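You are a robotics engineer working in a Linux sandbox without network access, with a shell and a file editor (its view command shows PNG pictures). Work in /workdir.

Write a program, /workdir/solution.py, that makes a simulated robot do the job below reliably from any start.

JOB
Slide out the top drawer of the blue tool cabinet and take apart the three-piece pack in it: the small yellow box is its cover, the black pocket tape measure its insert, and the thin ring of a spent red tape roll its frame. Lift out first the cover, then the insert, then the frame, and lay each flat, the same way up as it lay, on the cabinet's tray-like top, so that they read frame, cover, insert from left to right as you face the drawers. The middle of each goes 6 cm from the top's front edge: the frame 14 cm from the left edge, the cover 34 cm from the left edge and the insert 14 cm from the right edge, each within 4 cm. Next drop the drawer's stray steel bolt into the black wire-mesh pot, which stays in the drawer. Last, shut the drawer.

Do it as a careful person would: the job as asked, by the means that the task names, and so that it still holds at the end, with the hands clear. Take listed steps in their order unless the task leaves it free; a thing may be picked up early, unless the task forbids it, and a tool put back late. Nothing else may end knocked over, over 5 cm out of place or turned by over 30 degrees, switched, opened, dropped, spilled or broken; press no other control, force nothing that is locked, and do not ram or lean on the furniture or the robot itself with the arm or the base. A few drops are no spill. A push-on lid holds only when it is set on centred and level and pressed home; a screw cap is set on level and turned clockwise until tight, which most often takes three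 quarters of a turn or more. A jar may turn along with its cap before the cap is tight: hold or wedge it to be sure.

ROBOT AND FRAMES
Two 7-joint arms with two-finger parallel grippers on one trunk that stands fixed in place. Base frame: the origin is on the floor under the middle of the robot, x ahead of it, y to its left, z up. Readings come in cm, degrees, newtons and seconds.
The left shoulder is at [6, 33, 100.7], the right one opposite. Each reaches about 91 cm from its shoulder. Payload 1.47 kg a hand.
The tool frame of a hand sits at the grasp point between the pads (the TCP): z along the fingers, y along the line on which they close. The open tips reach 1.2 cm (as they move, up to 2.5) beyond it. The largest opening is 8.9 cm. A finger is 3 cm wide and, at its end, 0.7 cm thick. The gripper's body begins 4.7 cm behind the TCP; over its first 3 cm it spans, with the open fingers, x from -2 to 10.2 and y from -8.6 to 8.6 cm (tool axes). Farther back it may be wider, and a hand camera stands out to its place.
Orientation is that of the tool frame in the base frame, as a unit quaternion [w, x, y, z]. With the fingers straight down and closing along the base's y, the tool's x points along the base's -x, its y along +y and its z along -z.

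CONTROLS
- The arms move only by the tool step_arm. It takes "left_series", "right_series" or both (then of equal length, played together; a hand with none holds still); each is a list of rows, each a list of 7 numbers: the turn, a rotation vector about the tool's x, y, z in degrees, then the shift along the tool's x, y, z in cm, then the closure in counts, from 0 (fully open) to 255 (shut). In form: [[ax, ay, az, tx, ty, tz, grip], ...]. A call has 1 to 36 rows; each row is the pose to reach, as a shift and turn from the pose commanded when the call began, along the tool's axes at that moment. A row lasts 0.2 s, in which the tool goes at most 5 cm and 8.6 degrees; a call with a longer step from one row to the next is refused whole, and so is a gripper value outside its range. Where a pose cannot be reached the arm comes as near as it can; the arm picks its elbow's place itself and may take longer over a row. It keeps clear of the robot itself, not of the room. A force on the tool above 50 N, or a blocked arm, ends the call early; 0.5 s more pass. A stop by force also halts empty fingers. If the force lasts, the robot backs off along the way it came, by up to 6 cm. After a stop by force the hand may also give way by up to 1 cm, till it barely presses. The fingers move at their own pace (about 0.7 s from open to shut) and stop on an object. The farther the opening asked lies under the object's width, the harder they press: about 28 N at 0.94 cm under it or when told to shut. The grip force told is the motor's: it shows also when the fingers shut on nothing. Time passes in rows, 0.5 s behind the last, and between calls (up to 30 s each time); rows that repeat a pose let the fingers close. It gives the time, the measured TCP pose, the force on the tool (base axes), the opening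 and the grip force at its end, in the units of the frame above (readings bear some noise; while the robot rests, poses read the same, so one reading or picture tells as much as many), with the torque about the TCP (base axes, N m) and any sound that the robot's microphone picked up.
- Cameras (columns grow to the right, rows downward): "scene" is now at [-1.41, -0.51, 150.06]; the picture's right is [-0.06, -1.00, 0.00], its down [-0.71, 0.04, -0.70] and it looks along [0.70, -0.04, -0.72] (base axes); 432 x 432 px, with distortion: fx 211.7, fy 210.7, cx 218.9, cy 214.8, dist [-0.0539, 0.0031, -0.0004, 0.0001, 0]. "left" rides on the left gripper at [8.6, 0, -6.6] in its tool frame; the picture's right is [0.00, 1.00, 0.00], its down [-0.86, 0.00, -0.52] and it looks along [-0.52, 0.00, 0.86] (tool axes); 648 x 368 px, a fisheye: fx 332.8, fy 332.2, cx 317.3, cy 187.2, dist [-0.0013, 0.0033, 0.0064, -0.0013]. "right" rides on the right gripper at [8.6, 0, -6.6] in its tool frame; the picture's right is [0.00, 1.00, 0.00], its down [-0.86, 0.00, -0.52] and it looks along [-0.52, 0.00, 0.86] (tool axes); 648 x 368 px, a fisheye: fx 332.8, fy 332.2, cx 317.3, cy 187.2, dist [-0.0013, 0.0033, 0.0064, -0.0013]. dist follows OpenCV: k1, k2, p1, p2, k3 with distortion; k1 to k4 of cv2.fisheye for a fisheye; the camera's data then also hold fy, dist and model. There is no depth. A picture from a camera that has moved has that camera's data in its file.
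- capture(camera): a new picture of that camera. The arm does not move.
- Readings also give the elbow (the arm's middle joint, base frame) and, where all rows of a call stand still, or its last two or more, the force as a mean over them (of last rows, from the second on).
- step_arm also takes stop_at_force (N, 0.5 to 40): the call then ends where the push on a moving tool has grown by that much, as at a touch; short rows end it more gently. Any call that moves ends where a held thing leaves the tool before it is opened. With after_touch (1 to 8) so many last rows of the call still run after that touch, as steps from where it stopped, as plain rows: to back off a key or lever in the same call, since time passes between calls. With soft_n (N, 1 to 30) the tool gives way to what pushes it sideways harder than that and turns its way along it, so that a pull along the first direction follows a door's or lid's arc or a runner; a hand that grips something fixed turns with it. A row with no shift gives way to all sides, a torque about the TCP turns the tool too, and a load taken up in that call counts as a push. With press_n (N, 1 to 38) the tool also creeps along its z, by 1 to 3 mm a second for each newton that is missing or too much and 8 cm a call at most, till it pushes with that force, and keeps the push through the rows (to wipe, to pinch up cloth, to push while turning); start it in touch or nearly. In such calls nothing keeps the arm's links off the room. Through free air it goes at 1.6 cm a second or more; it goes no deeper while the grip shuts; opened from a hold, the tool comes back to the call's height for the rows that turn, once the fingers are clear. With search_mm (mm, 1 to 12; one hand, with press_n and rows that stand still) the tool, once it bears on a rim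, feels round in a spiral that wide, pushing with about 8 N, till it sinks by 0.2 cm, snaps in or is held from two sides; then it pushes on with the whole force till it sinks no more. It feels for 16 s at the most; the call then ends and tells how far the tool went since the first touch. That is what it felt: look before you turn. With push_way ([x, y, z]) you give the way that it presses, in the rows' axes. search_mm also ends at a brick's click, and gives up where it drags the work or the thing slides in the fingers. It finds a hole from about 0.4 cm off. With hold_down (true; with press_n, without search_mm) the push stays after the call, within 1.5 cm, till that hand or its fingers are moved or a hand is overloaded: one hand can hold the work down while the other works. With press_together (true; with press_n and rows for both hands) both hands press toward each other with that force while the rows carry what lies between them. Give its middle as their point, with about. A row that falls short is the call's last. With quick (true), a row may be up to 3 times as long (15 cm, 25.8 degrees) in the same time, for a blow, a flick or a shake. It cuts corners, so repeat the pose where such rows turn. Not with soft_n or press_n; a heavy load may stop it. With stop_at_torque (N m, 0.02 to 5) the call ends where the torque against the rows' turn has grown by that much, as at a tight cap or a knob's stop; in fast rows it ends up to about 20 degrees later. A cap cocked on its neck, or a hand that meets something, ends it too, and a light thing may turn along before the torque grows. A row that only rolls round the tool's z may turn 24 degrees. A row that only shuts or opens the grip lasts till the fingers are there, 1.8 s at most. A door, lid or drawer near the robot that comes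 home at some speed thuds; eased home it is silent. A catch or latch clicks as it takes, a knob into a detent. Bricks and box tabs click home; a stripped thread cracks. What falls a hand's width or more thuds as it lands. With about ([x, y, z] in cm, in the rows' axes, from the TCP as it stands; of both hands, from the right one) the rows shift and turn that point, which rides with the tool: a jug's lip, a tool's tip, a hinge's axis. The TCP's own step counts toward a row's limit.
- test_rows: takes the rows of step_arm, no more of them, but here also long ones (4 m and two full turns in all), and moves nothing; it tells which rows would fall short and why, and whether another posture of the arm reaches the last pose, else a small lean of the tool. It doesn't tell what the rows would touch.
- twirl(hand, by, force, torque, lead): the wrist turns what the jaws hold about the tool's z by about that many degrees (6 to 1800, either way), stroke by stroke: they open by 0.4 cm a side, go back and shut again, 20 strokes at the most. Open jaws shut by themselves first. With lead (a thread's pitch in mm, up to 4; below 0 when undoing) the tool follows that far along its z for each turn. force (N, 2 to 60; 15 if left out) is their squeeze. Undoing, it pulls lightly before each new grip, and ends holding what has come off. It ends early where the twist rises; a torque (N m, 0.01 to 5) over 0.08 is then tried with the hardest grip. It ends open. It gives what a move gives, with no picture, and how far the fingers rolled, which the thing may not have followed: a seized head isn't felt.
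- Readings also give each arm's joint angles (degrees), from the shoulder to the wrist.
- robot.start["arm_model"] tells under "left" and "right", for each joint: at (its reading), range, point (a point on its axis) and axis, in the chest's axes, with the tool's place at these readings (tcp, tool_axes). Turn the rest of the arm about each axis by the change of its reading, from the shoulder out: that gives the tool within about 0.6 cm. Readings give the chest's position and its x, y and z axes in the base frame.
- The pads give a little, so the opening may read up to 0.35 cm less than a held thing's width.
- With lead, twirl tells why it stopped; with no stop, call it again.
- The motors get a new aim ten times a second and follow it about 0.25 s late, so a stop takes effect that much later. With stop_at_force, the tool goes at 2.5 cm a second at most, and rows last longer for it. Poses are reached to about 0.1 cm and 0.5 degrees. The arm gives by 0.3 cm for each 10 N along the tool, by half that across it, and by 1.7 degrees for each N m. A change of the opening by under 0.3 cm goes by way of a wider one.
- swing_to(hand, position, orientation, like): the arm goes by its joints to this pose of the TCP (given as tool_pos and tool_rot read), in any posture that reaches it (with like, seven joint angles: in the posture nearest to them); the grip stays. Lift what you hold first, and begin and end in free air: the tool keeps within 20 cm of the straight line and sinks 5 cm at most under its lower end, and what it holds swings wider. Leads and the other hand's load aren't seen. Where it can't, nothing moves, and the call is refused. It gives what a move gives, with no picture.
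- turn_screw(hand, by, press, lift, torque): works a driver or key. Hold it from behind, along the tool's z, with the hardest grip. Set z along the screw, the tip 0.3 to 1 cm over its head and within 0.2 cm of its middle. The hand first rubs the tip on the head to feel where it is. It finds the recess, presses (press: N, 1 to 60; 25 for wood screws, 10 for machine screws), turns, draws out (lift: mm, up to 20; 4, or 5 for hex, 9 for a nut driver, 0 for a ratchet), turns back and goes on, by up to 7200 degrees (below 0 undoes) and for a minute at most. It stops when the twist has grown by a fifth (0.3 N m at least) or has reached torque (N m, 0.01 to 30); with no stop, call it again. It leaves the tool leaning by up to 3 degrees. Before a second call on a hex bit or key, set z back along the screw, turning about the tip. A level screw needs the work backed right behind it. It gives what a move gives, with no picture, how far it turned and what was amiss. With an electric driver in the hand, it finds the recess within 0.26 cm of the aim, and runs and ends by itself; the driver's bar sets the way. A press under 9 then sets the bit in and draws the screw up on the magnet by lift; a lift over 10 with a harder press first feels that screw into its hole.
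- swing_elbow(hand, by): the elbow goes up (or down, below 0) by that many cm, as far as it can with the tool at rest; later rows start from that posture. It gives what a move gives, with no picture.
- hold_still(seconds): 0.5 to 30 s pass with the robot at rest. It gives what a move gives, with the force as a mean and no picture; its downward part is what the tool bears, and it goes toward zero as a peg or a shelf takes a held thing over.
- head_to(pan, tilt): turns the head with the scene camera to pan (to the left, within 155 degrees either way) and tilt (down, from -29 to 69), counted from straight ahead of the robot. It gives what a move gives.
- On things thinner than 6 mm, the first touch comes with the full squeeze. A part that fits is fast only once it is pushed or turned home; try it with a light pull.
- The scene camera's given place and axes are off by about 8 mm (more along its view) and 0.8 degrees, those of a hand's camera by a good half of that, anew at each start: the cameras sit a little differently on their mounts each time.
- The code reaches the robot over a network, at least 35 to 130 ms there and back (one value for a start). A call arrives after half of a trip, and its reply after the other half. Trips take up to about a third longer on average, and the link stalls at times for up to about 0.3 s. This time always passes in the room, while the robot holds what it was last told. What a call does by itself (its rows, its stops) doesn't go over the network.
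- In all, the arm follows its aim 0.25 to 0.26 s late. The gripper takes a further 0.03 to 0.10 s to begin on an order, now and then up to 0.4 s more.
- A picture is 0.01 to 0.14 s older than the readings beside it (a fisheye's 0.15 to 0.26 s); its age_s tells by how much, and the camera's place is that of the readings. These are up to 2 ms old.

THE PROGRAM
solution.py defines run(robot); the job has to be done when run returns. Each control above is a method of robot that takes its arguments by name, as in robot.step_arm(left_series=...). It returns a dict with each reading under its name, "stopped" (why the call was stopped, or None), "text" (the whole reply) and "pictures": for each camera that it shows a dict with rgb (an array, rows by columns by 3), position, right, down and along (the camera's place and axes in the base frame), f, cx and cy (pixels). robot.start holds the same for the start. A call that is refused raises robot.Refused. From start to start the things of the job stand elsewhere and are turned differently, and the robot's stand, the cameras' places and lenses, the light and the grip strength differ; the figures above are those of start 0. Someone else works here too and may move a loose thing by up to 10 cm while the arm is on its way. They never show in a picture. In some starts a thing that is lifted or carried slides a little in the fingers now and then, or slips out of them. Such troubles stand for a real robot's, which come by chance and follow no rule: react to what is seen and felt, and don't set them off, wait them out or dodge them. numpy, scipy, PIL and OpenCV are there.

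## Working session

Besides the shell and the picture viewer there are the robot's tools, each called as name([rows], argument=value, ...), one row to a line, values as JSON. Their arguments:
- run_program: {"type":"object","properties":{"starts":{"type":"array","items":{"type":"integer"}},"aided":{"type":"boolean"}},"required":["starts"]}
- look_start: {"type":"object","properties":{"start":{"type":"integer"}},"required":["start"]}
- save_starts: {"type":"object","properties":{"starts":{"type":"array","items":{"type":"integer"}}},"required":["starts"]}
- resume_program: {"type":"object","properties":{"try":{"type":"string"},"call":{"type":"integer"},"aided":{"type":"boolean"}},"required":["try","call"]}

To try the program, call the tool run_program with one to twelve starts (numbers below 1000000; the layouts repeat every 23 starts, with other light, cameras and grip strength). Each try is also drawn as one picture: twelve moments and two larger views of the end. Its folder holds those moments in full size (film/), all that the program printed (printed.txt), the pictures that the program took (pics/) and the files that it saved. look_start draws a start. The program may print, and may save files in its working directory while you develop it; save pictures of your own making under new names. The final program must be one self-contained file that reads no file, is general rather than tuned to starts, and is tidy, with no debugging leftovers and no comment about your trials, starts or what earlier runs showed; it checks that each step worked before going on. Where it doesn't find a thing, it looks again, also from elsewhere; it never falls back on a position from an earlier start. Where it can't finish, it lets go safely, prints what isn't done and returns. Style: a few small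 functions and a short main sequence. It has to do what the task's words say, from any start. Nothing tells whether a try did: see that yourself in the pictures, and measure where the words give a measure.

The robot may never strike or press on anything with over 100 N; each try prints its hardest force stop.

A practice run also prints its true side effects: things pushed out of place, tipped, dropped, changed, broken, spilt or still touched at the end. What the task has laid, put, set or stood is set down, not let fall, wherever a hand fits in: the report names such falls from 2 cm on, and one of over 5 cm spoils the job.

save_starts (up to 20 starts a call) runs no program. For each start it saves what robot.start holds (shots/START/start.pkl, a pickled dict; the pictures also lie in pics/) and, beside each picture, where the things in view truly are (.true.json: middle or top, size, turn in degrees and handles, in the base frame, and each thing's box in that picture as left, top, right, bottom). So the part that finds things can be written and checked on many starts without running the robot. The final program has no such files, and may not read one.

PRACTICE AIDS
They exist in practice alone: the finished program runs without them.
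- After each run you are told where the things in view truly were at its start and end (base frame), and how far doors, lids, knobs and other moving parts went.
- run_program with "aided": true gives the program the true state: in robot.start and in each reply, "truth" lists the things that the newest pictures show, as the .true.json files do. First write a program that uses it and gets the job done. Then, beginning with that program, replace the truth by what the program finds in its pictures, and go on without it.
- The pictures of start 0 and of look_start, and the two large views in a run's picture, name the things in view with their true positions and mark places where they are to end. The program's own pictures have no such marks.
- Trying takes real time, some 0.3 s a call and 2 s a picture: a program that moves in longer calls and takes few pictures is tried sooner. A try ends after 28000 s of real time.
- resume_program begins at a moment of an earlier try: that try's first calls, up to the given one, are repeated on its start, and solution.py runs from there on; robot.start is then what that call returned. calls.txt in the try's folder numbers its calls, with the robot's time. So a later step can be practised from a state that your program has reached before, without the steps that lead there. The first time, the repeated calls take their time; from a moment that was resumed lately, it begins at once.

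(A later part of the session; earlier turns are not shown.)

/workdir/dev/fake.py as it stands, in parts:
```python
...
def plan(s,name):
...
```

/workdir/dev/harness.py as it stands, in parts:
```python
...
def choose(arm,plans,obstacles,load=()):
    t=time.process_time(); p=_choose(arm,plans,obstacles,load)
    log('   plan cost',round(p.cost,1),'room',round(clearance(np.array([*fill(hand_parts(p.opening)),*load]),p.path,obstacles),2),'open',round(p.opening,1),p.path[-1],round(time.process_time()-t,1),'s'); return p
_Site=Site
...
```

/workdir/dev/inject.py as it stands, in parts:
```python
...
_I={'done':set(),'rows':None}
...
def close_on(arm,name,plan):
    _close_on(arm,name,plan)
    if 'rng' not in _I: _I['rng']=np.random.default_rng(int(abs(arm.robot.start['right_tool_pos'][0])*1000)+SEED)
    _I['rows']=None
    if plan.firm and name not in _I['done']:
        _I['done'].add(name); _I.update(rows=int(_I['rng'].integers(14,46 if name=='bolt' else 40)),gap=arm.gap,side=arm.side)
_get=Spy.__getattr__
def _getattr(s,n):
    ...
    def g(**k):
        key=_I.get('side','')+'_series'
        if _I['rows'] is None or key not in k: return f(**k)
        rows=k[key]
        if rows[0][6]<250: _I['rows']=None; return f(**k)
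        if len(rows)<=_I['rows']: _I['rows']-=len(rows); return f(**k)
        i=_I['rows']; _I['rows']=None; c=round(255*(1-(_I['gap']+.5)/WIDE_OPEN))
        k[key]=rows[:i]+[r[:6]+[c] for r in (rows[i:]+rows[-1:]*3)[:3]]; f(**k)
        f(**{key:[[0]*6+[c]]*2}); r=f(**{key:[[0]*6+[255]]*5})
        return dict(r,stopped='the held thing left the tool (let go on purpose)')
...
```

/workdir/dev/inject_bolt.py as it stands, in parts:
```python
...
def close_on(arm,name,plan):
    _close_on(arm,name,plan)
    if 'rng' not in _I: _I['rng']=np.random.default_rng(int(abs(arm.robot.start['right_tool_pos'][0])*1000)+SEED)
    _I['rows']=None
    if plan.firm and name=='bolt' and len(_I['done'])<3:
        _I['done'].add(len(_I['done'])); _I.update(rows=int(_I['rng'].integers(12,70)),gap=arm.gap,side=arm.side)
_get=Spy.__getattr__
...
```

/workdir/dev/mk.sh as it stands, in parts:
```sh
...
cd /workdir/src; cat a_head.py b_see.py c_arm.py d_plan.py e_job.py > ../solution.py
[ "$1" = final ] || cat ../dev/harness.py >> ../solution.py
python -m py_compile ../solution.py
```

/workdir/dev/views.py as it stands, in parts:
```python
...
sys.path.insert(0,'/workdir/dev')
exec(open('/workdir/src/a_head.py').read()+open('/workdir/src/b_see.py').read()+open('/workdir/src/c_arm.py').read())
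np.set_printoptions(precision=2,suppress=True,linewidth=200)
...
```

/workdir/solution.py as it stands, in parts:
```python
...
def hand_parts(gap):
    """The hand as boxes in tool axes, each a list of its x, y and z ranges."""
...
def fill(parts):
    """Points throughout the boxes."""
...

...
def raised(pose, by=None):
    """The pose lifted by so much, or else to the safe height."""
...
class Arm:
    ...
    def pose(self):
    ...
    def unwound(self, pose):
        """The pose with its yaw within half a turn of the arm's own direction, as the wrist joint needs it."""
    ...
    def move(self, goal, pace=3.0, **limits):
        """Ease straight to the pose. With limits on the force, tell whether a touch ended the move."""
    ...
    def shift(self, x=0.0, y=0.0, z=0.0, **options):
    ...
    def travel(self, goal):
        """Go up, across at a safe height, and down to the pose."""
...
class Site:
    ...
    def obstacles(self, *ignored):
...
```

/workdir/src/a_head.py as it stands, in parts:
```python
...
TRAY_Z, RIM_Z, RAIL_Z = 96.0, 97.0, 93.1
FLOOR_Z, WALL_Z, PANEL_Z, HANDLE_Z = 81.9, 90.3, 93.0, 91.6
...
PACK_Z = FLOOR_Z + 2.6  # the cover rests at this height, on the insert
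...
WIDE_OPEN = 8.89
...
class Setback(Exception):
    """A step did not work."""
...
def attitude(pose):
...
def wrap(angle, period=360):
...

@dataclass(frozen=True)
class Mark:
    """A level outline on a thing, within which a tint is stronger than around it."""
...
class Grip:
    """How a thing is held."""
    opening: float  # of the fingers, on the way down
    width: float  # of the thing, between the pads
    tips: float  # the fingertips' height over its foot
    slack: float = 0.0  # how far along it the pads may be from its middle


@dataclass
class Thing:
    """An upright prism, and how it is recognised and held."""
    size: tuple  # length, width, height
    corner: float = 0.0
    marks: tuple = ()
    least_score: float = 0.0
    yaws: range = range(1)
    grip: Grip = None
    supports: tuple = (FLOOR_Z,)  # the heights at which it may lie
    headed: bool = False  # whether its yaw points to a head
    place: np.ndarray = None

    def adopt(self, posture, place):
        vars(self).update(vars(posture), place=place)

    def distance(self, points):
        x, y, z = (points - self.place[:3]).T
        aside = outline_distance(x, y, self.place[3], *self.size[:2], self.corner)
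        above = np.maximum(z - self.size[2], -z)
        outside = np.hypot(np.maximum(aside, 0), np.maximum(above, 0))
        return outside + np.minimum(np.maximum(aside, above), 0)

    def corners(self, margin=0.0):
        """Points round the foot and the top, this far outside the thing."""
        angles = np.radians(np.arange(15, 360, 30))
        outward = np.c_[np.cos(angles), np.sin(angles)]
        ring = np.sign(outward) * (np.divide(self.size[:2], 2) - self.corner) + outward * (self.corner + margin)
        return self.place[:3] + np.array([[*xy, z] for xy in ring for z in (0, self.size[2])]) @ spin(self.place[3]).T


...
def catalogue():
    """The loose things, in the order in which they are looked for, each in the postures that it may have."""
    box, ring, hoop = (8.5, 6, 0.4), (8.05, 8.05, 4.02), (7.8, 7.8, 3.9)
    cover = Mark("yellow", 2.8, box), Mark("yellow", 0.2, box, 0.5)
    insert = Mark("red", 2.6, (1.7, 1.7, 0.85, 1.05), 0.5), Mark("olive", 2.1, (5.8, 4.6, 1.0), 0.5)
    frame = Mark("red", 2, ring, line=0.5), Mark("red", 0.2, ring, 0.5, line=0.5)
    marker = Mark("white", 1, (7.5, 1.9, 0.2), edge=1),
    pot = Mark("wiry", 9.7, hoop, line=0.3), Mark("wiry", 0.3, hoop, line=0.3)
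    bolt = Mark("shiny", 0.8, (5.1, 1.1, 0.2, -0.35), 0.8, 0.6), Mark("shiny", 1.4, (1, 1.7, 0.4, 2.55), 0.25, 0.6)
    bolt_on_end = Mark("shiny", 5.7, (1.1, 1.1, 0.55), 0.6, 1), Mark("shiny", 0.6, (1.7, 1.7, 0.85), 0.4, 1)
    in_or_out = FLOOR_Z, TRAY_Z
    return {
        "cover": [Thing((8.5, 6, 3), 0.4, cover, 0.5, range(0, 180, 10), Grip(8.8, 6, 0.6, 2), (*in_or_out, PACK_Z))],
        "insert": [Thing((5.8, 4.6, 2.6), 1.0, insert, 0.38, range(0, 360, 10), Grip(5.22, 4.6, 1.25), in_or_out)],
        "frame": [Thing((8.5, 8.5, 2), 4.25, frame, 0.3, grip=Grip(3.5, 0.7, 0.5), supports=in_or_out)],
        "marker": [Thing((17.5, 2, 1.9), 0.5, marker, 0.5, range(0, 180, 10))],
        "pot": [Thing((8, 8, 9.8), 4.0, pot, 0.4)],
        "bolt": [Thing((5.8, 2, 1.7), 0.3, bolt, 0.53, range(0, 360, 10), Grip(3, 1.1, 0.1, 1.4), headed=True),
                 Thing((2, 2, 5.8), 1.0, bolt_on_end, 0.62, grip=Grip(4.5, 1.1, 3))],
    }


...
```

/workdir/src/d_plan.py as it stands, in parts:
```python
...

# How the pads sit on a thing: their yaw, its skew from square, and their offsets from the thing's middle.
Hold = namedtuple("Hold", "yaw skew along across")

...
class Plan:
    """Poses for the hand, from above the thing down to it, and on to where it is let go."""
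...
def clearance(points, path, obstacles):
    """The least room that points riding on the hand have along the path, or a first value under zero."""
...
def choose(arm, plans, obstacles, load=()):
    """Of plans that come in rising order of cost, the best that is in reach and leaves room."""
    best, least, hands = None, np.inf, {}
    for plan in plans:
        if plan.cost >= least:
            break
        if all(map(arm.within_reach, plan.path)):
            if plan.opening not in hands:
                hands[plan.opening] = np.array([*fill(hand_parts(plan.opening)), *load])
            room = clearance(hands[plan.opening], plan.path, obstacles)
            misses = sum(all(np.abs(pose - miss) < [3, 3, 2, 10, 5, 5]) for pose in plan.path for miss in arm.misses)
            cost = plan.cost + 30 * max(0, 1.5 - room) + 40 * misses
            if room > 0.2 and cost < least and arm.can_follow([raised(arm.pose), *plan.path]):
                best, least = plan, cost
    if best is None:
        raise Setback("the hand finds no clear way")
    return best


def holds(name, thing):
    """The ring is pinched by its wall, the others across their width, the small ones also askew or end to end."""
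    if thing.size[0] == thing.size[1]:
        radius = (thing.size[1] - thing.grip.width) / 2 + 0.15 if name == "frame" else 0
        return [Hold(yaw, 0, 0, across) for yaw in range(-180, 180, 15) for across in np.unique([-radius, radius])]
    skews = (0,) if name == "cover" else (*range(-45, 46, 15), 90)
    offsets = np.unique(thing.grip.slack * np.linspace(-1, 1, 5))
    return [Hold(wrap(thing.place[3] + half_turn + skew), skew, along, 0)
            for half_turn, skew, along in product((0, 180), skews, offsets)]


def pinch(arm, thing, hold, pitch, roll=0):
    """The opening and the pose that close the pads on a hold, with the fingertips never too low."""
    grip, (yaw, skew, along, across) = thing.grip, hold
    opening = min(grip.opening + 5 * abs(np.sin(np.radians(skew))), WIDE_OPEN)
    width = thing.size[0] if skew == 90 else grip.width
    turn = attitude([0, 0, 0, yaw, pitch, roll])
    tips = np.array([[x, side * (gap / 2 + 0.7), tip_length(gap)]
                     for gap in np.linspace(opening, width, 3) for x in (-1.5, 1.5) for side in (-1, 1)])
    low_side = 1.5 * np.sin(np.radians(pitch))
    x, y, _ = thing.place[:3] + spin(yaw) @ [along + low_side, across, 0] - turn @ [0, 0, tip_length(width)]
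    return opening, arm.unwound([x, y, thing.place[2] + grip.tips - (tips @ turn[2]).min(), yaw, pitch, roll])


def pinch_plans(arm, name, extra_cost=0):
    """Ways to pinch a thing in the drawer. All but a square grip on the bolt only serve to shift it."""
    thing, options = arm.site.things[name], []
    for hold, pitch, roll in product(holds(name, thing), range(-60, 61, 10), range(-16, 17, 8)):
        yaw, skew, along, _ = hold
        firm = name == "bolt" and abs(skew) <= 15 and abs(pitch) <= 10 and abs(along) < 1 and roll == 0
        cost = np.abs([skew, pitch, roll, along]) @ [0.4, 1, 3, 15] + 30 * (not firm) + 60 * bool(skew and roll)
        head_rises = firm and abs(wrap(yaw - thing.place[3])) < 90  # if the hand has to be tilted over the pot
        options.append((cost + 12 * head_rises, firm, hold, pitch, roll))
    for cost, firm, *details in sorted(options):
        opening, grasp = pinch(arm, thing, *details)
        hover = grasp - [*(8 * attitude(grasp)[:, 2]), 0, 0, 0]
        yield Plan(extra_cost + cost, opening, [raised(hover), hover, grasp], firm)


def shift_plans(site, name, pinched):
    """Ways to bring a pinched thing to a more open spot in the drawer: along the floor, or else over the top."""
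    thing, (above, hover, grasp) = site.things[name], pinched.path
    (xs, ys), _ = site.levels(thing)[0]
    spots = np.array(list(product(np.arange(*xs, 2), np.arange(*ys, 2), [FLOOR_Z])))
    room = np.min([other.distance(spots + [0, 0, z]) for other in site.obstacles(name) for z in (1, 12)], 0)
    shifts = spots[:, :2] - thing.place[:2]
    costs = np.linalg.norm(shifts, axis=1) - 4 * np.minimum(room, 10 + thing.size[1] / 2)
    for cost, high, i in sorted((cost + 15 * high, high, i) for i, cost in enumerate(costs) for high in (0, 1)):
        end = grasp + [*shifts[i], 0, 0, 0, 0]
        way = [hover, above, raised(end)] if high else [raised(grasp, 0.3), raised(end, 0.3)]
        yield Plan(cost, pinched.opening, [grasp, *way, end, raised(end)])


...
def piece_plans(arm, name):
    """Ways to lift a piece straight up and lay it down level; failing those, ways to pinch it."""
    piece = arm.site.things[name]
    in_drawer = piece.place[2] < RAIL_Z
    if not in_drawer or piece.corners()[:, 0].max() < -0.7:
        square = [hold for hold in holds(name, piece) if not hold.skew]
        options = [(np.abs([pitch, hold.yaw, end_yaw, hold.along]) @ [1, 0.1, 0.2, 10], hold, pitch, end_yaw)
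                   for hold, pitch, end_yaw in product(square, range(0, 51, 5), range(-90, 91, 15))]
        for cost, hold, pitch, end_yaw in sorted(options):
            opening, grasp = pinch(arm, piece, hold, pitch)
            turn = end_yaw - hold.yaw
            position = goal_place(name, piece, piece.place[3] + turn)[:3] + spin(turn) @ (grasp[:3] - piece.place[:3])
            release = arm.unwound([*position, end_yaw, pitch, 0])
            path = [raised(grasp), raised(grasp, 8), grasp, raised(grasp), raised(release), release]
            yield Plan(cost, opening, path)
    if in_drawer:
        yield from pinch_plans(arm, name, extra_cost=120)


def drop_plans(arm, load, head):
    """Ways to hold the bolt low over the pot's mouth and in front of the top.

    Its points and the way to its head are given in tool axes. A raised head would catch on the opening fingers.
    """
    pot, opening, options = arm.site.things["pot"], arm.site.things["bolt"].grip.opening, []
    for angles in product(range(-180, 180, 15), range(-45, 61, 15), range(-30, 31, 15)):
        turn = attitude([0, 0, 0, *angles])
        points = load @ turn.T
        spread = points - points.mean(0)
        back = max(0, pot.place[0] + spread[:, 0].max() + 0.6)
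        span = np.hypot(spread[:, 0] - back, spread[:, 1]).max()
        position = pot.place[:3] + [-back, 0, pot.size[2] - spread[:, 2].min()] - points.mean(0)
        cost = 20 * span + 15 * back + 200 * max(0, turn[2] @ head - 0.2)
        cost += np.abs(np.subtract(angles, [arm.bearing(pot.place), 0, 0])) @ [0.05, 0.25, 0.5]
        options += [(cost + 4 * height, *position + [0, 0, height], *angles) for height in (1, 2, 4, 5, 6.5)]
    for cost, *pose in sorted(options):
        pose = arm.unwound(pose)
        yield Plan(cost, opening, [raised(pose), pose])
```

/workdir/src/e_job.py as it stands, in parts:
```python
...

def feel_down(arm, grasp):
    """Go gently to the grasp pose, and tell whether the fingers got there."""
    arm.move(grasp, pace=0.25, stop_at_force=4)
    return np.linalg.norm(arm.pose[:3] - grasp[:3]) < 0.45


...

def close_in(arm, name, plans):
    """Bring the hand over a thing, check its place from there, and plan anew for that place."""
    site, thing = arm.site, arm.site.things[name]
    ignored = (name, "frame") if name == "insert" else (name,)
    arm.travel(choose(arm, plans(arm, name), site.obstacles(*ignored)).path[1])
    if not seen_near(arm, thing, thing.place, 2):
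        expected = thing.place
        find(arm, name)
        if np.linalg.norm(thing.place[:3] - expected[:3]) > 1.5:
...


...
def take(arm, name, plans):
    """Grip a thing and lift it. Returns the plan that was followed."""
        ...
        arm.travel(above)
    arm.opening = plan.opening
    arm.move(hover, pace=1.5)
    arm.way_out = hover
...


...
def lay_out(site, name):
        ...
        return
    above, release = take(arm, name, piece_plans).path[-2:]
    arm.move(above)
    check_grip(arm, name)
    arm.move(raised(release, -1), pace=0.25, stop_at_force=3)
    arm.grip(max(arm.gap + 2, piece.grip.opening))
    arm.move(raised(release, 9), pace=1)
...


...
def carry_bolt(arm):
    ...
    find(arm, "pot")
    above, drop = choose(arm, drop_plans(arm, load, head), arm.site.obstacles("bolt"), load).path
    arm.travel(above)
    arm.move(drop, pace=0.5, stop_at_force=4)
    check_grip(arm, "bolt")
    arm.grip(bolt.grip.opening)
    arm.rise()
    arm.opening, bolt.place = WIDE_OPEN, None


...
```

```bash
cd /workdir && cp -r src dev/src_v2 && python - <<'EOF'
def sub(p,*pairs):
    s=open(p).read()
    for a,b in pairs:
        assert s.count(a)==1,(p,a,s.count(a))
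        s=s.replace(a,b)
    open(p,'w').write(s)
sub('src/a_head.py',
('''@dataclass(frozen=True)
class Grip:''','''@dataclass(frozen=True, order=True)
class Grip:'''),
('''    slack: float = 0.0  # how far along it the pads may be from its middle
''','''    slack: float = 0.0  # how far along it the pads may be from its middle
    aside: float = 0.0  # how far from its middle they close, if they pinch only one wall of it
'''),
("    grip: Grip = None\n","    grips: tuple = ()\n"),
('''    in_or_out = FLOOR_Z, TRAY_Z
''','''    frame_grips = Grip(WIDE_OPEN, 8.5, 0.4), Grip(3.5, 0.7, 0.5, aside=4.05)
    in_or_out = FLOOR_Z, TRAY_Z
'''),
("Grip(8.8, 6, 0.6, 2), (*in_or_out, PACK_Z))]","[Grip(8.8, 6, 0.6, 2)], (*in_or_out, PACK_Z))]"),
("Grip(5.22, 4.6, 1.25), in_or_out","[Grip(5.22, 4.6, 1.25)], in_or_out"),
("grip=Grip(3.5, 0.7, 0.5), supports","grips=frame_grips, supports"),
("Grip(3, 1.1, 0.1, 1.4), headed","[Grip(3, 1.1, 0.1, 1.4)], headed"),
("grip=Grip(4.5, 1.1, 3))","grips=[Grip(4.5, 1.1, 3)])"),
)
sub('src/d_plan.py',
('''# How the pads sit on a thing: their yaw, its skew from square, and their offsets from the thing's middle.
Hold = namedtuple("Hold", "yaw skew along across")''','''# How the pads sit on a thing: their yaw, its skew from square, and their offsets from the thing's middle.
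Hold = namedtuple("Hold", "grip yaw skew along across")'''),
("    opening: float\n    path","    grip: Grip\n    path"),
('''            if plan.opening not in hands:
                hands[plan.opening] = np.array([*fill(hand_parts(plan.opening)), *load])
            room = clearance(hands[plan.opening], plan.path, obstacles)
''','''            if plan.grip not in hands:
                hands[plan.grip] = np.array([*fill(hand_parts(plan.grip.opening)), *load])
            room = clearance(hands[plan.grip], plan.path, obstacles)
'''),
('''    """The ring is pinched by its wall, the others across their width, the small ones also askew or end to end."""
    if thing.size[0] == thing.size[1]:
        radius = (thing.size[1] - thing.grip.width) / 2 + 0.15 if name == "frame" else 0
        return [Hold(yaw, 0, 0, across) for yaw in range(-180, 180, 15) for across in np.unique([-radius, radius])]
    skews = (0,) if name == "cover" else (*range(-45, 46, 15), 90)
    offsets = np.unique(thing.grip.slack * np.linspace(-1, 1, 5))
    return [Hold(wrap(thing.place[3] + half_turn + skew), skew, along, 0)
            for half_turn, skew, along in product((0, 180), skews, offsets)]
''','''    """Round things are held from any side, the others across their width, the small ones also askew or end to end."""
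    turns = range(0, 360, 15 if thing.size[0] == thing.size[1] else 180)
    skews = (0,) if name == "cover" or len(turns) > 2 else (*range(-45, 46, 15), 90)
    return [Hold(grip, wrap(thing.place[3] + turn + skew), skew, along, across)
            for grip, turn, skew in product(thing.grips, turns, skews)
            for along in np.unique(grip.slack * np.linspace(-1, 1, 5)) for across in {-grip.aside, grip.aside}]
'''),
('''    """The opening and the pose that close the pads on a hold, with the fingertips never too low."""
    grip, (yaw, skew, along, across) = thing.grip, hold
''','''    """The grip and the pose that close the pads on a hold, with the fingertips never too low."""
    grip, yaw, skew, along, across = hold
'''),
('''    return opening, arm.unwound([x, y, thing.place[2] + grip.tips - (tips @ turn[2]).min(), yaw, pitch, roll])
''','''    z = thing.place[2] + grip.tips - (tips @ turn[2]).min()
    return replace(grip, opening=opening), arm.unwound([x, y, z, yaw, pitch, roll])
'''),
("        yaw, skew, along, _ = hold\n","        _, yaw, skew, along, _ = hold\n"),
("        opening, grasp = pinch(arm, thing, *details)","        grip, grasp = pinch(arm, thing, *details)"),
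("Plan(extra_cost + cost, opening,","Plan(extra_cost + cost, grip,"),
("Plan(cost, pinched.opening,","Plan(cost, pinched.grip,"),
('''        options = [(np.abs([pitch, hold.yaw, end_yaw, hold.along]) @ [1, 0.1, 0.2, 10], hold, pitch, end_yaw)
                   for hold, pitch, end_yaw in product(square, range(0, 51, 5), range(-90, 91, 15))]
''','''        weights = [1, 0.1, 0.2, 10, 10]
        options = [(np.abs([pitch, hold.yaw, end_yaw, hold.along, hold.across]) @ weights, hold, pitch, end_yaw)
                   for hold, pitch, end_yaw in product(square, range(0, 51, 5), range(-90, 91, 15))]
'''),
("            opening, grasp = pinch(arm, piece, hold, pitch)","            grip, grasp = pinch(arm, piece, hold, pitch)"),
('''            path = [raised(grasp), raised(grasp, 8), grasp, raised(grasp), raised(release), release]
            yield Plan(cost, opening, path)
''','''            yield Plan(cost, grip, [raised(grasp), raised(grasp, 8), grasp, raised(grasp), raised(release, 4), release])
'''),
('''    pot, opening, options = arm.site.things["pot"], arm.site.things["bolt"].grip.opening, []
''','''    pot, (grip,), options = arm.site.things["pot"], arm.site.things["bolt"].grips, []
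'''),
("yield Plan(cost, opening, [raised(pose), pose])","yield Plan(cost, grip, [raised(pose), pose])"),
)
s=open('src/e_job.py').read()
old=s[s.index("def feel_down("):s.index("def close_in(")]
sub('src/e_job.py',(old,'''def feel_down(arm, plan, aside):
    """Go gently to the grasp pose, so far to one side, and tell whether the fingers got there."""
    hover, grasp = (pose + [*(aside * attitude(pose)[:, 1]), 0, 0, 0] for pose in plan.path[1:3])

    def arrives():
        arm.move(grasp, pace=0.25, stop_at_force=4)
        return np.linalg.norm(arm.pose[:3] - grasp[:3]) < 0.45

    arm.opening = plan.grip.opening
    if arm.move(grasp + (hover - grasp) * 0.35, pace=0.5, stop_at_force=4):
        raise Setback("the hand met something on its way down")
    if arrives():
        return True
    arm.grip((plan.grip.opening + plan.grip.width) / 2)
    return arrives()


def check_grip(arm, name, plan):
    if arm.gap < plan.grip.width - 0.5:
        raise Setback(f"the hand does not hold the {name}")


def close_on(arm, name, plan):
    """Go down from over a thing and shut the fingers on it."""
    if not any(feel_down(arm, plan, aside) for aside in (0, 0.2, -0.2, 0.4, -0.4)):
        raise Setback(f"the fingers do not get down beside the {name}")
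    if name == "bolt" and plan.path[2][5]:  # with the hand rolled, the upper finger would pass over it
        arm.grip(plan.grip.width + 0.8)
        arm.shift(z=-1, pace=0.1, stop_at_force=3)
    arm.grip(0)
    check_grip(arm, name, plan)


'''),
("    arm.opening = plan.opening\n","    arm.opening = plan.grip.opening\n"),
('''    above, release = take(arm, name, piece_plans).path[-2:]
    arm.move(above)
    check_grip(arm, name)
''','''    plan = take(arm, name, piece_plans)
    above, release = plan.path[-2:]
    arm.move(above)
    check_grip(arm, name, plan)
'''),
("piece.grip.opening","plan.grip.opening"),
('''    above, drop = choose(arm, drop_plans(arm, load, head), arm.site.obstacles("bolt"), load).path
    arm.travel(above)
    arm.move(drop, pace=0.5, stop_at_force=4)
    check_grip(arm, "bolt")
    arm.grip(bolt.grip.opening)
''','''    plan = choose(arm, drop_plans(arm, load, head), arm.site.obstacles("bolt"), load)
    above, drop = plan.path
    arm.travel(above)
    arm.move(drop, pace=0.5, stop_at_force=4)
    check_grip(arm, "bolt", plan)
    arm.grip(plan.grip.opening)
'''))
sub('dev/harness.py',("hand_parts(p.opening)","hand_parts(p.grip.opening)"),("round(p.opening,1)","round(p.grip.opening,1)"))
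s=open('dev/inject.py').read()
s=s.replace("if plan.firm and name not in _I['done']:","if plan.firm and name=='frame' and len(_I['done'])<3:").replace("_I['done'].add(name)","_I['done'].add(len(_I['done']))").replace("integers(14,46 if name=='bolt' else 40)","integers(15,27)").replace("c=round(255*(1-(_I['gap']+.5)/WIDE_OPEN))","c=max(0,round(255*(1-(_I['gap']+.5)/WIDE_OPEN)))")
open('dev/inject_ring.py','w').write(s)
EOF
awk 'length>120' src/*.py; grep -n "\.grip\b" src/*.py | grep -v "arm.grip(" | cut -c1-140; dev/mk.sh; echo SEED=4 >> solution.py; cat dev/inject_ring.py >> solution.py; python -m py_compile solution.py
```

```text
src/d_plan.py:34:            if plan.grip not in hands:
src/d_plan.py:35:                hands[plan.grip] = np.array([*fill(hand_parts(plan.grip.opening)), *load])
src/d_plan.py:36:            room = clearance(hands[plan.grip], plan.path, obstacles)
src/d_plan.py:95:        yield Plan(cost, pinched.grip, [grasp, *way, end, raised(end)])
src/e_job.py:159:    arm.opening = plan.grip.opening
src/e_job.py:169:    if arm.gap < plan.grip.width - 0.5:
src/e_job.py:213:    arm.opening = plan.grip.opening
```

run_program(starts=[0,5,6,9], aided=true)

```text
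start 0: the program ran to its end; ended at 935 s after 454 calls; force stops 0; side effects: none; picture: runs/036_start0/film.png
truly, at the start (base frame, cm): top tool cabinet drawer middle [81.2, 5.0, 85.2], slid to 0.0 (shut 0.0, open 37.5); tool cabinet top top [91.8, 5.0, 96.0], turned -90.0 degrees
truly, at the end (base frame, cm): top tool cabinet drawer middle [43.9, 5.0, 85.2], slid to 37.27 (shut 0.0, open 37.5); washer box middle [75.9, 5.2, 97.5], turned 180.0 degrees; tool cabinet top top [91.8, 5.0, 96.0], turned -90.0 degrees; pocket tape measure middle [74.7, -14.7, 97.3], turned 180.0 degrees; spent tape roll middle [43.7, 9.7, 82.9], turned 176.0 degrees; bolt middle [46.1, -16.3, 82.8], turned 156.0 degrees; pen pot middle [60.9, -17.7, 86.8], turned 79.0 degrees; marker pen middle [45.6, 25.0, 82.8], turned 180.0 degrees
truly, parts that move: top tool cabinet drawer slides from 0 (shut) to 375 (open) mm: 0 at the start, 0 to 375 on the way, 372.7 at the end; second tool cabinet drawer slides from 0 (shut) to 375 (open) mm: 0 at the start, 0 to 0 on the way, 0 at the end; third tool cabinet drawer slides from 0 (shut) to 375 (open) mm: 0 at the start, 0 to 0 on the way, 0 at the end
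Setback: the hand does not hold the frame
Setback: the hand does not hold the frame
Setback: the hand does not hold the frame
Setback: the left hand did not get through: stopped in row 4 (left hand): the held thing left the tool; the commanded pose is now the measured one
Setback: the hand does not hold the frame
Setback: the hand does not hold the frame
Setback: the hand does not hold the frame
Setback: the hand does not hold the frame
Setback: the hand does not hold the frame
Setback: the hand does not hold the frame
Setback: the hand does not hold the frame
Setback: the hand does not hold the frame
Setback: the hand does not hold the frame
Setback: the hand does not hold the frame
Setback: the hand does not hold the frame
Setback: the hand does not hold the frame
Setback: the hand does not hold the frame
Setback: the hand does not hold the frame
Setback: the hand does not hold the frame
Setback: the hand does not hold the frame
Not done: lay out the frame; drop the bolt into the pot; check the pieces; shut the drawer; check the pieces once more; take the hands clear

start 5: the program ran to its end; ended at 782 s after 397 calls; force stops 0; side effects: none; picture: runs/036_start5/film.png
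truly, at the start (base frame, cm): top tool cabinet drawer middle [57.4, -57.4, 85.2], slid to 0.0 (shut 0.0, open 37.5); tool cabinet top top [64.9, -64.9, 96.0], turned -135.0 degrees
truly, at the end (base frame, cm): top tool cabinet drawer middle [36.5, -36.5, 85.2], slid to 29.54 (shut 0.0, open 37.5); washer box middle [54.0, -53.4, 97.5], turned 135.0 degrees; tool cabinet top top [64.9, -64.9, 96.0], turned -135.0 degrees; pocket tape measure middle [39.1, -66.6, 97.3], turned 135.0 degrees; spent tape roll middle [39.8, -37.8, 82.9], turned 133.0 degrees; bolt middle [42.9, -48.0, 82.8], turned 113.0 degrees; pen pot middle [29.5, -56.2, 86.8], turned 148.0 degrees; marker pen middle [51.9, -23.6, 82.8], turned 135.0 degrees; second tool cabinet drawer middle [57.4, -57.4, 72.6], slid to 0.0 (shut 0.0, open 37.5)
truly, parts that move: top tool cabinet drawer slides from 0 (shut) to 375 (open) mm: 0 at the start, 0 to 295.6 on the way, 295.4 at the end; second tool cabinet drawer slides from 0 (shut) to 375 (open) mm: 0 at the start, 0 to 0 on the way, 0 at the end; third tool cabinet drawer slides from 0 (shut) to 375 (open) mm: 0 at the start, 0 to 0 on the way, 0 at the end
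Setback: the hand does not hold the frame
Setback: the hand does not hold the frame
Setback: the hand does not hold the frame
Setback: the hand does not hold the frame
Setback: the hand does not hold the frame
Setback: the hand does not hold the frame
Setback: the hand does not hold the frame
Setback: the hand does not hold the frame
Setback: the hand does not hold the frame
Setback: the hand does not hold the frame
Setback: the hand does not hold the frame
Setback: the hand does not hold the frame
Setback: the hand does not hold the frame
Setback: the hand does not hold the frame
Setback: the hand does not hold the frame
Setback: the hand does not hold the frame
Setback: the hand does not hold the frame
Setback: the hand does not hold the frame
Setback: the hand does not hold the frame
Setback: the hand does not hold the frame
Not done: lay out the frame; drop the bolt into the pot; check the pieces; shut the drawer; check the pieces once more; take the hands clear

start 6: the program ran to its end; ended at 819 s after 428 calls; force stops 0; side effects: none; picture: runs/036_start6/film.png
truly, at the start (base frame, cm): top tool cabinet drawer middle [86.2, 0.0, 85.2], slid to 0.0 (shut 0.0, open 37.5); tool cabinet top top [96.8, 0.0, 96.0], turned -90.0 degrees
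truly, at the end (base frame, cm): top tool cabinet drawer middle [49.0, 0.0, 85.2], slid to 37.18 (shut 0.0, open 37.5); washer box middle [81.2, 1.0, 97.5], turned 165.0 degrees; pocket tape measure middle [79.3, -19.1, 97.3], turned 180.0 degrees; spent tape roll middle [56.8, -5.2, 82.9], turned 168.0 degrees; bolt middle [72.1, -18.3, 82.8], turned -81.0 degrees; pen pot middle [62.5, 3.2, 86.8], turned 114.0 degrees; marker pen middle [50.7, 20.0, 82.8], turned 180.0 degrees; second tool cabinet drawer middle [86.2, 0.0, 72.6], slid to 0.0 (shut 0.0, open 37.5)
truly, parts that move: top tool cabinet drawer slides from 0 (shut) to 375 (open) mm: 0 at the start, 0 to 375 on the way, 371.8 at the end; second tool cabinet drawer slides from 0 (shut) to 375 (open) mm: 0 at the start, 0 to 0 on the way, 0 at the end; third tool cabinet drawer slides from 0 (shut) to 375 (open) mm: 0 at the start, 0 to 0 on the way, 0 at the end
Setback: the hand does not hold the frame
Setback: the hand does not hold the frame
Setback: the left hand did not get through: stopped in row 4 (left hand): the held thing left the tool; the commanded pose is now the measured one
Setback: the hand does not hold the frame
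Setback: the hand does not hold the frame
Setback: the hand does not hold the frame
Setback: the hand does not hold the frame
Setback: the hand does not hold the frame
Setback: the hand does not hold the frame
Setback: the hand does not hold the frame
Setback: the hand does not hold the frame
Setback: the hand does not hold the frame
Setback: the hand does not hold the frame
Setback: the hand does not hold the frame
Setback: the hand does not hold the frame
Setback: the hand does not hold the frame
Setback: the hand does not hold the frame
Setback: the hand does not hold the frame
Setback: the hand does not hold the frame
Setback: the hand does not hold the frame
Not done: lay out the frame; drop the bolt into the pot; check the pieces; shut the drawer; check the pieces once more; take the hands clear

start 9: the program ran to its end; ended at 843 s after 450 calls; force stops 1, the hardest at 50 N; side effects: none; picture: runs/036_start9/film.png
truly, at the start (base frame, cm): top tool cabinet drawer middle [76.2, 10.0, 85.2], slid to 0.0 (shut 0.0, open 37.5); tool cabinet top top [86.8, 10.0, 96.0], turned -90.0 degrees
truly, at the end (base frame, cm): top tool cabinet drawer middle [39.0, 10.0, 85.2], slid to 37.2 (shut 0.0, open 37.5); washer box middle [70.8, 9.3, 97.5], turned 180.0 degrees; tool cabinet top top [86.8, 10.0, 96.0], turned -90.0 degrees; pocket tape measure middle [69.6, -10.7, 97.3], turned 180.0 degrees; spent tape roll middle [38.6, 12.1, 82.9], turned -159.0 degrees; bolt middle [38.3, 2.5, 82.8], turned -158.0 degrees; pen pot middle [59.2, 3.1, 86.8], turned 98.0 degrees; marker pen middle [40.7, 30.0, 82.8], turned 180.0 degrees
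truly, parts that move: top tool cabinet drawer slides from 0 (shut) to 375 (open) mm: 0 at the start, 0 to 375 on the way, 372 at the end; second tool cabinet drawer slides from 0 (shut) to 375 (open) mm: 0 at the start, 0 to 0 on the way, 0 at the end; third tool cabinet drawer slides from 0 (shut) to 375 (open) mm: 0 at the start, 0 to 0 on the way, 0 at the end
Setback: the hand does not hold the frame
Setback: the hand does not hold the frame
Setback: the hand does not hold the frame
Setback: the hand does not hold the frame
Setback: the hand does not hold the frame
Setback: the hand does not hold the frame
Setback: the hand does not hold the frame
Setback: the hand does not hold the frame
Setback: the hand does not hold the frame
Setback: the hand does not hold the frame
Setback: the hand does not hold the frame
Setback: the hand does not hold the frame
Setback: the hand does not hold the frame
Setback: the hand does not hold the frame
Setback: the hand does not hold the frame
Setback: the hand does not hold the frame
Setback: the hand does not hold the frame
Setback: the hand does not hold the frame
Setback: the hand does not hold the frame
Setback: the hand does not hold the frame
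Not done: lay out the frame; drop the bolt into the pot; check the pieces; shut the drawer; check the pieces once more; take the hands clear
```

```bash
cd /workdir; ls; ls dev runs | head -150; wc -l src/*.py; diff -r src dev/src_v2
```

```text
__pycache__
dev
pics
runs
shots
solution.py
src
src_017
start0
dev:
base.py
cam.py
crop.py
crop2.py
drops.py
e1.py
e2.py
e3.py
endbolt.py
errs.py
exp_roll.py
exp_stand.py
fake.py
fcal.pkl
fcal.py
final_v1.py
final_v2.py
g1.py
harness.py
inject.py
inject_bolt.py
inject_pieces.py
inject_ring.py
kin.py
kin_inc.py
lg.sh
measure.py
mk.sh
mkresume.py
mover.py
p1.py
pics
pinches.py
potsheet.py
quiet.py
sheet.py
showp.py
showv.py
slips.py
src_v2
t1.py
t_bolt.py
t_bolt2.py
t_cov.py
t_cover.py
t_cover2.py
t_dr.py
t_drop.py
t_gl.py
t_gl2.py
t_gl3.py
t_head.py
t_head2.py
t_head3.py
t_head4.py
t_head5.py
t_top.py
t_top2.py
t_up.py
t_up2.py
up2.pkl
views.py

runs:
002_start1
004_start0
005_start0
006_start0
007_start0
008_start18
008_start2
008_start5
009_start2
010_start1
010_start10
010_start11
010_start12
010_start3
010_start4
010_start6
010_start7
010_start8
010_start9
011_start13
011_start14
011_start15
011_start16
011_start17
011_start19
011_start20
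011_start21
011_start22
012_start6
013_start6
014_start1
015_start0
015_start12
015_start13
015_start15
015_start17
015_start18
015_start19
015_start21
015_start22
015_start3
015_start5
015_start6
016_start0
017_start24
017_start25
017_start27
017_start28
017_start29
017_start30
017_start35
017_start36
017_start38
017_start40
017_start42
017_start44
018_start49
018_start52
018_start53
018_start54
018_start55
018_start56
018_start57
018_start60
018_start61
018_start62
018_start67
018_start68
019_start74
019_start75
019_start76
019_start81
019_start82
019_start84
019_start86
019_start87
019_start88
019_start89
019_start90
019_start91
020_start101
020_start104
020_start105
020_start106
020_start109
  164 src/a_head.py
  134 src/b_see.py
  209 src/c_arm.py
  143 src/d_plan.py
  333 src/e_job.py
  983 total
diff -r src/a_head.py dev/src_v2/a_head.py
85c85
< @dataclass(frozen=True, order=True)
---
> @dataclass(frozen=True)
92d91
<     aside: float = 0.0  # how far from its middle they close, if they pinch only one wall of it
103c102
<     grips: tuple = ()
---
>     grip: Grip = None
140d138
<     frame_grips = Grip(WIDE_OPEN, 8.5, 0.4), Grip(3.5, 0.7, 0.5, aside=4.05)
143,145c141,143
<         "cover": [Thing((8.5, 6, 3), 0.4, cover, 0.5, range(0, 180, 10), [Grip(8.8, 6, 0.6, 2)], (*in_or_out, PACK_Z))],
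<         "insert": [Thing((5.8, 4.6, 2.6), 1.0, insert, 0.38, range(0, 360, 10), [Grip(5.22, 4.6, 1.25)], in_or_out)],
<         "frame": [Thing((8.5, 8.5, 2), 4.25, frame, 0.3, grips=frame_grips, supports=in_or_out)],
---
>         "cover": [Thing((8.5, 6, 3), 0.4, cover, 0.5, range(0, 180, 10), Grip(8.8, 6, 0.6, 2), (*in_or_out, PACK_Z))],
>         "insert": [Thing((5.8, 4.6, 2.6), 1.0, insert, 0.38, range(0, 360, 10), Grip(5.22, 4.6, 1.25), in_or_out)],
>         "frame": [Thing((8.5, 8.5, 2), 4.25, frame, 0.3, grip=Grip(3.5, 0.7, 0.5), supports=in_or_out)],
148,149c146,147
<         "bolt": [Thing((5.8, 2, 1.7), 0.3, bolt, 0.53, range(0, 360, 10), [Grip(3, 1.1, 0.1, 1.4)], headed=True),
<                  Thing((2, 2, 5.8), 1.0, bolt_on_end, 0.62, grips=[Grip(4.5, 1.1, 3)])],
---
>         "bolt": [Thing((5.8, 2, 1.7), 0.3, bolt, 0.53, range(0, 360, 10), Grip(3, 1.1, 0.1, 1.4), headed=True),
>                  Thing((2, 2, 5.8), 1.0, bolt_on_end, 0.62, grip=Grip(4.5, 1.1, 3))],
diff -r src/d_plan.py dev/src_v2/d_plan.py
4c4
< Hold = namedtuple("Hold", "grip yaw skew along across")
---
> Hold = namedtuple("Hold", "yaw skew along across")
11c11
<     grip: Grip
---
>     opening: float
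34,36c34,36
<             if plan.grip not in hands:
<                 hands[plan.grip] = np.array([*fill(hand_parts(plan.grip.opening)), *load])
<             room = clearance(hands[plan.grip], plan.path, obstacles)
---
>             if plan.opening not in hands:
>                 hands[plan.opening] = np.array([*fill(hand_parts(plan.opening)), *load])
>             room = clearance(hands[plan.opening], plan.path, obstacles)
47,52c47,54
<     """Round things are held from any side, the others across their width, the small ones also askew or end to end."""
<     turns = range(0, 360, 15 if thing.size[0] == thing.size[1] else 180)
<     skews = (0,) if name == "cover" or len(turns) > 2 else (*range(-45, 46, 15), 90)
<     return [Hold(grip, wrap(thing.place[3] + turn + skew), skew, along, across)
<             for grip, turn, skew in product(thing.grips, turns, skews)
<             for along in np.unique(grip.slack * np.linspace(-1, 1, 5)) for across in {-grip.aside, grip.aside}]
---
>     """The ring is pinched by its wall, the others across their width, the small ones also askew or end to end."""
>     if thing.size[0] == thing.size[1]:
>         radius = (thing.size[1] - thing.grip.width) / 2 + 0.15 if name == "frame" else 0
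>         return [Hold(yaw, 0, 0, across) for yaw in range(-180, 180, 15) for across in np.unique([-radius, radius])]
>     skews = (0,) if name == "cover" else (*range(-45, 46, 15), 90)
>     offsets = np.unique(thing.grip.slack * np.linspace(-1, 1, 5))
>     return [Hold(wrap(thing.place[3] + half_turn + skew), skew, along, 0)
>             for half_turn, skew, along in product((0, 180), skews, offsets)]
56,57c58,59
<     """The grip and the pose that close the pads on a hold, with the fingertips never too low."""
<     grip, yaw, skew, along, across = hold
---
>     """The opening and the pose that close the pads on a hold, with the fingertips never too low."""
>     grip, (yaw, skew, along, across) = thing.grip, hold
65,66c67
<     z = thing.place[2] + grip.tips - (tips @ turn[2]).min()
<     return replace(grip, opening=opening), arm.unwound([x, y, z, yaw, pitch, roll])
---
>     return opening, arm.unwound([x, y, thing.place[2] + grip.tips - (tips @ turn[2]).min(), yaw, pitch, roll])
73c74
<         _, yaw, skew, along, _ = hold
---
>         yaw, skew, along, _ = hold
79c80
<         grip, grasp = pinch(arm, thing, *details)
---
>         opening, grasp = pinch(arm, thing, *details)
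81c82
<         yield Plan(extra_cost + cost, grip, [raised(hover), hover, grasp], firm)
---
>         yield Plan(extra_cost + cost, opening, [raised(hover), hover, grasp], firm)
95c96
<         yield Plan(cost, pinched.grip, [grasp, *way, end, raised(end)])
---
>         yield Plan(cost, pinched.opening, [grasp, *way, end, raised(end)])
110,111c111
<         weights = [1, 0.1, 0.2, 10, 10]
<         options = [(np.abs([pitch, hold.yaw, end_yaw, hold.along, hold.across]) @ weights, hold, pitch, end_yaw)
---
>         options = [(np.abs([pitch, hold.yaw, end_yaw, hold.along]) @ [1, 0.1, 0.2, 10], hold, pitch, end_yaw)
114c114
<             grip, grasp = pinch(arm, piece, hold, pitch)
---
>             opening, grasp = pinch(arm, piece, hold, pitch)
118c118,119
<             yield Plan(cost, grip, [raised(grasp), raised(grasp, 8), grasp, raised(grasp), raised(release, 4), release])
---
>             path = [raised(grasp), raised(grasp, 8), grasp, raised(grasp), raised(release), release]
>             yield Plan(cost, opening, path)
128c129
<     pot, (grip,), options = arm.site.things["pot"], arm.site.things["bolt"].grips, []
---
>     pot, opening, options = arm.site.things["pot"], arm.site.things["bolt"].grip.opening, []
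141c142
<         yield Plan(cost, grip, [raised(pose), pose])
---
>         yield Plan(cost, opening, [raised(pose), pose])
diff -r src/e_job.py dev/src_v2/e_job.py
151,165c151,154
< def feel_down(arm, plan, aside):
<     """Go gently to the grasp pose, so far to one side, and tell whether the fingers got there."""
<     hover, grasp = (pose + [*(aside * attitude(pose)[:, 1]), 0, 0, 0] for pose in plan.path[1:3])
< 
<     def arrives():
<         arm.move(grasp, pace=0.25, stop_at_force=4)
<         return np.linalg.norm(arm.pose[:3] - grasp[:3]) < 0.45
< 
<     arm.opening = plan.grip.opening
<     if arm.move(grasp + (hover - grasp) * 0.35, pace=0.5, stop_at_force=4):
<         raise Setback("the hand met something on its way down")
<     if arrives():
<         return True
<     arm.grip((plan.grip.opening + plan.grip.width) / 2)
<     return arrives()
---
> def feel_down(arm, grasp):
>     """Go gently to the grasp pose, and tell whether the fingers got there."""
>     arm.move(grasp, pace=0.25, stop_at_force=4)
>     return np.linalg.norm(arm.pose[:3] - grasp[:3]) < 0.45
168,169c157,158
< def check_grip(arm, name, plan):
<     if arm.gap < plan.grip.width - 0.5:
---
> def check_grip(arm, name):
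>     if arm.gap < arm.site.things[name].grip.width - 0.5:
175,178c164,173
<     if not any(feel_down(arm, plan, aside) for aside in (0, 0.2, -0.2, 0.4, -0.4)):
<         raise Setback(f"the fingers do not get down beside the {name}")
<     if name == "bolt" and plan.path[2][5]:  # with the hand rolled, the upper finger would pass over it
<         arm.grip(plan.grip.width + 0.8)
---
>     _, hover, grasp = plan.path[:3]
>     width = arm.site.things[name].grip.width
>     if arm.move(grasp + (hover - grasp) * 0.35, pace=0.5, stop_at_force=4):
>         raise Setback(f"the hand met something on the way to the {name}")
>     if not feel_down(arm, grasp):
>         arm.grip((plan.opening + width) / 2)
>         if not feel_down(arm, grasp):
>             raise Setback(f"the fingers do not get down beside the {name}")
>     if name == "bolt" and grasp[5]:  # with the hand rolled, the upper finger would pass over it
>         arm.grip(width + 0.8)
181c176
<     check_grip(arm, name, plan)
---
>     check_grip(arm, name)
213c208
<     arm.opening = plan.grip.opening
---
>     arm.opening = plan.opening
238,239c233
<     plan = take(arm, name, piece_plans)
<     above, release = plan.path[-2:]
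---
>     above, release = take(arm, name, piece_plans).path[-2:]
241c235
<     check_grip(arm, name, plan)
---
>     check_grip(arm, name)
243c237
<     arm.grip(max(arm.gap + 2, plan.grip.opening))
---
>     arm.grip(max(arm.gap + 2, piece.grip.opening))
272,273c266
<     plan = choose(arm, drop_plans(arm, load, head), arm.site.obstacles("bolt"), load)
<     above, drop = plan.path
---
>     above, drop = choose(arm, drop_plans(arm, load, head), arm.site.obstacles("bolt"), load).path
276,277c269,270
<     check_grip(arm, "bolt", plan)
<     arm.grip(plan.grip.opening)
---
>     check_grip(arm, "bolt")
>     arm.grip(bolt.grip.opening)
```

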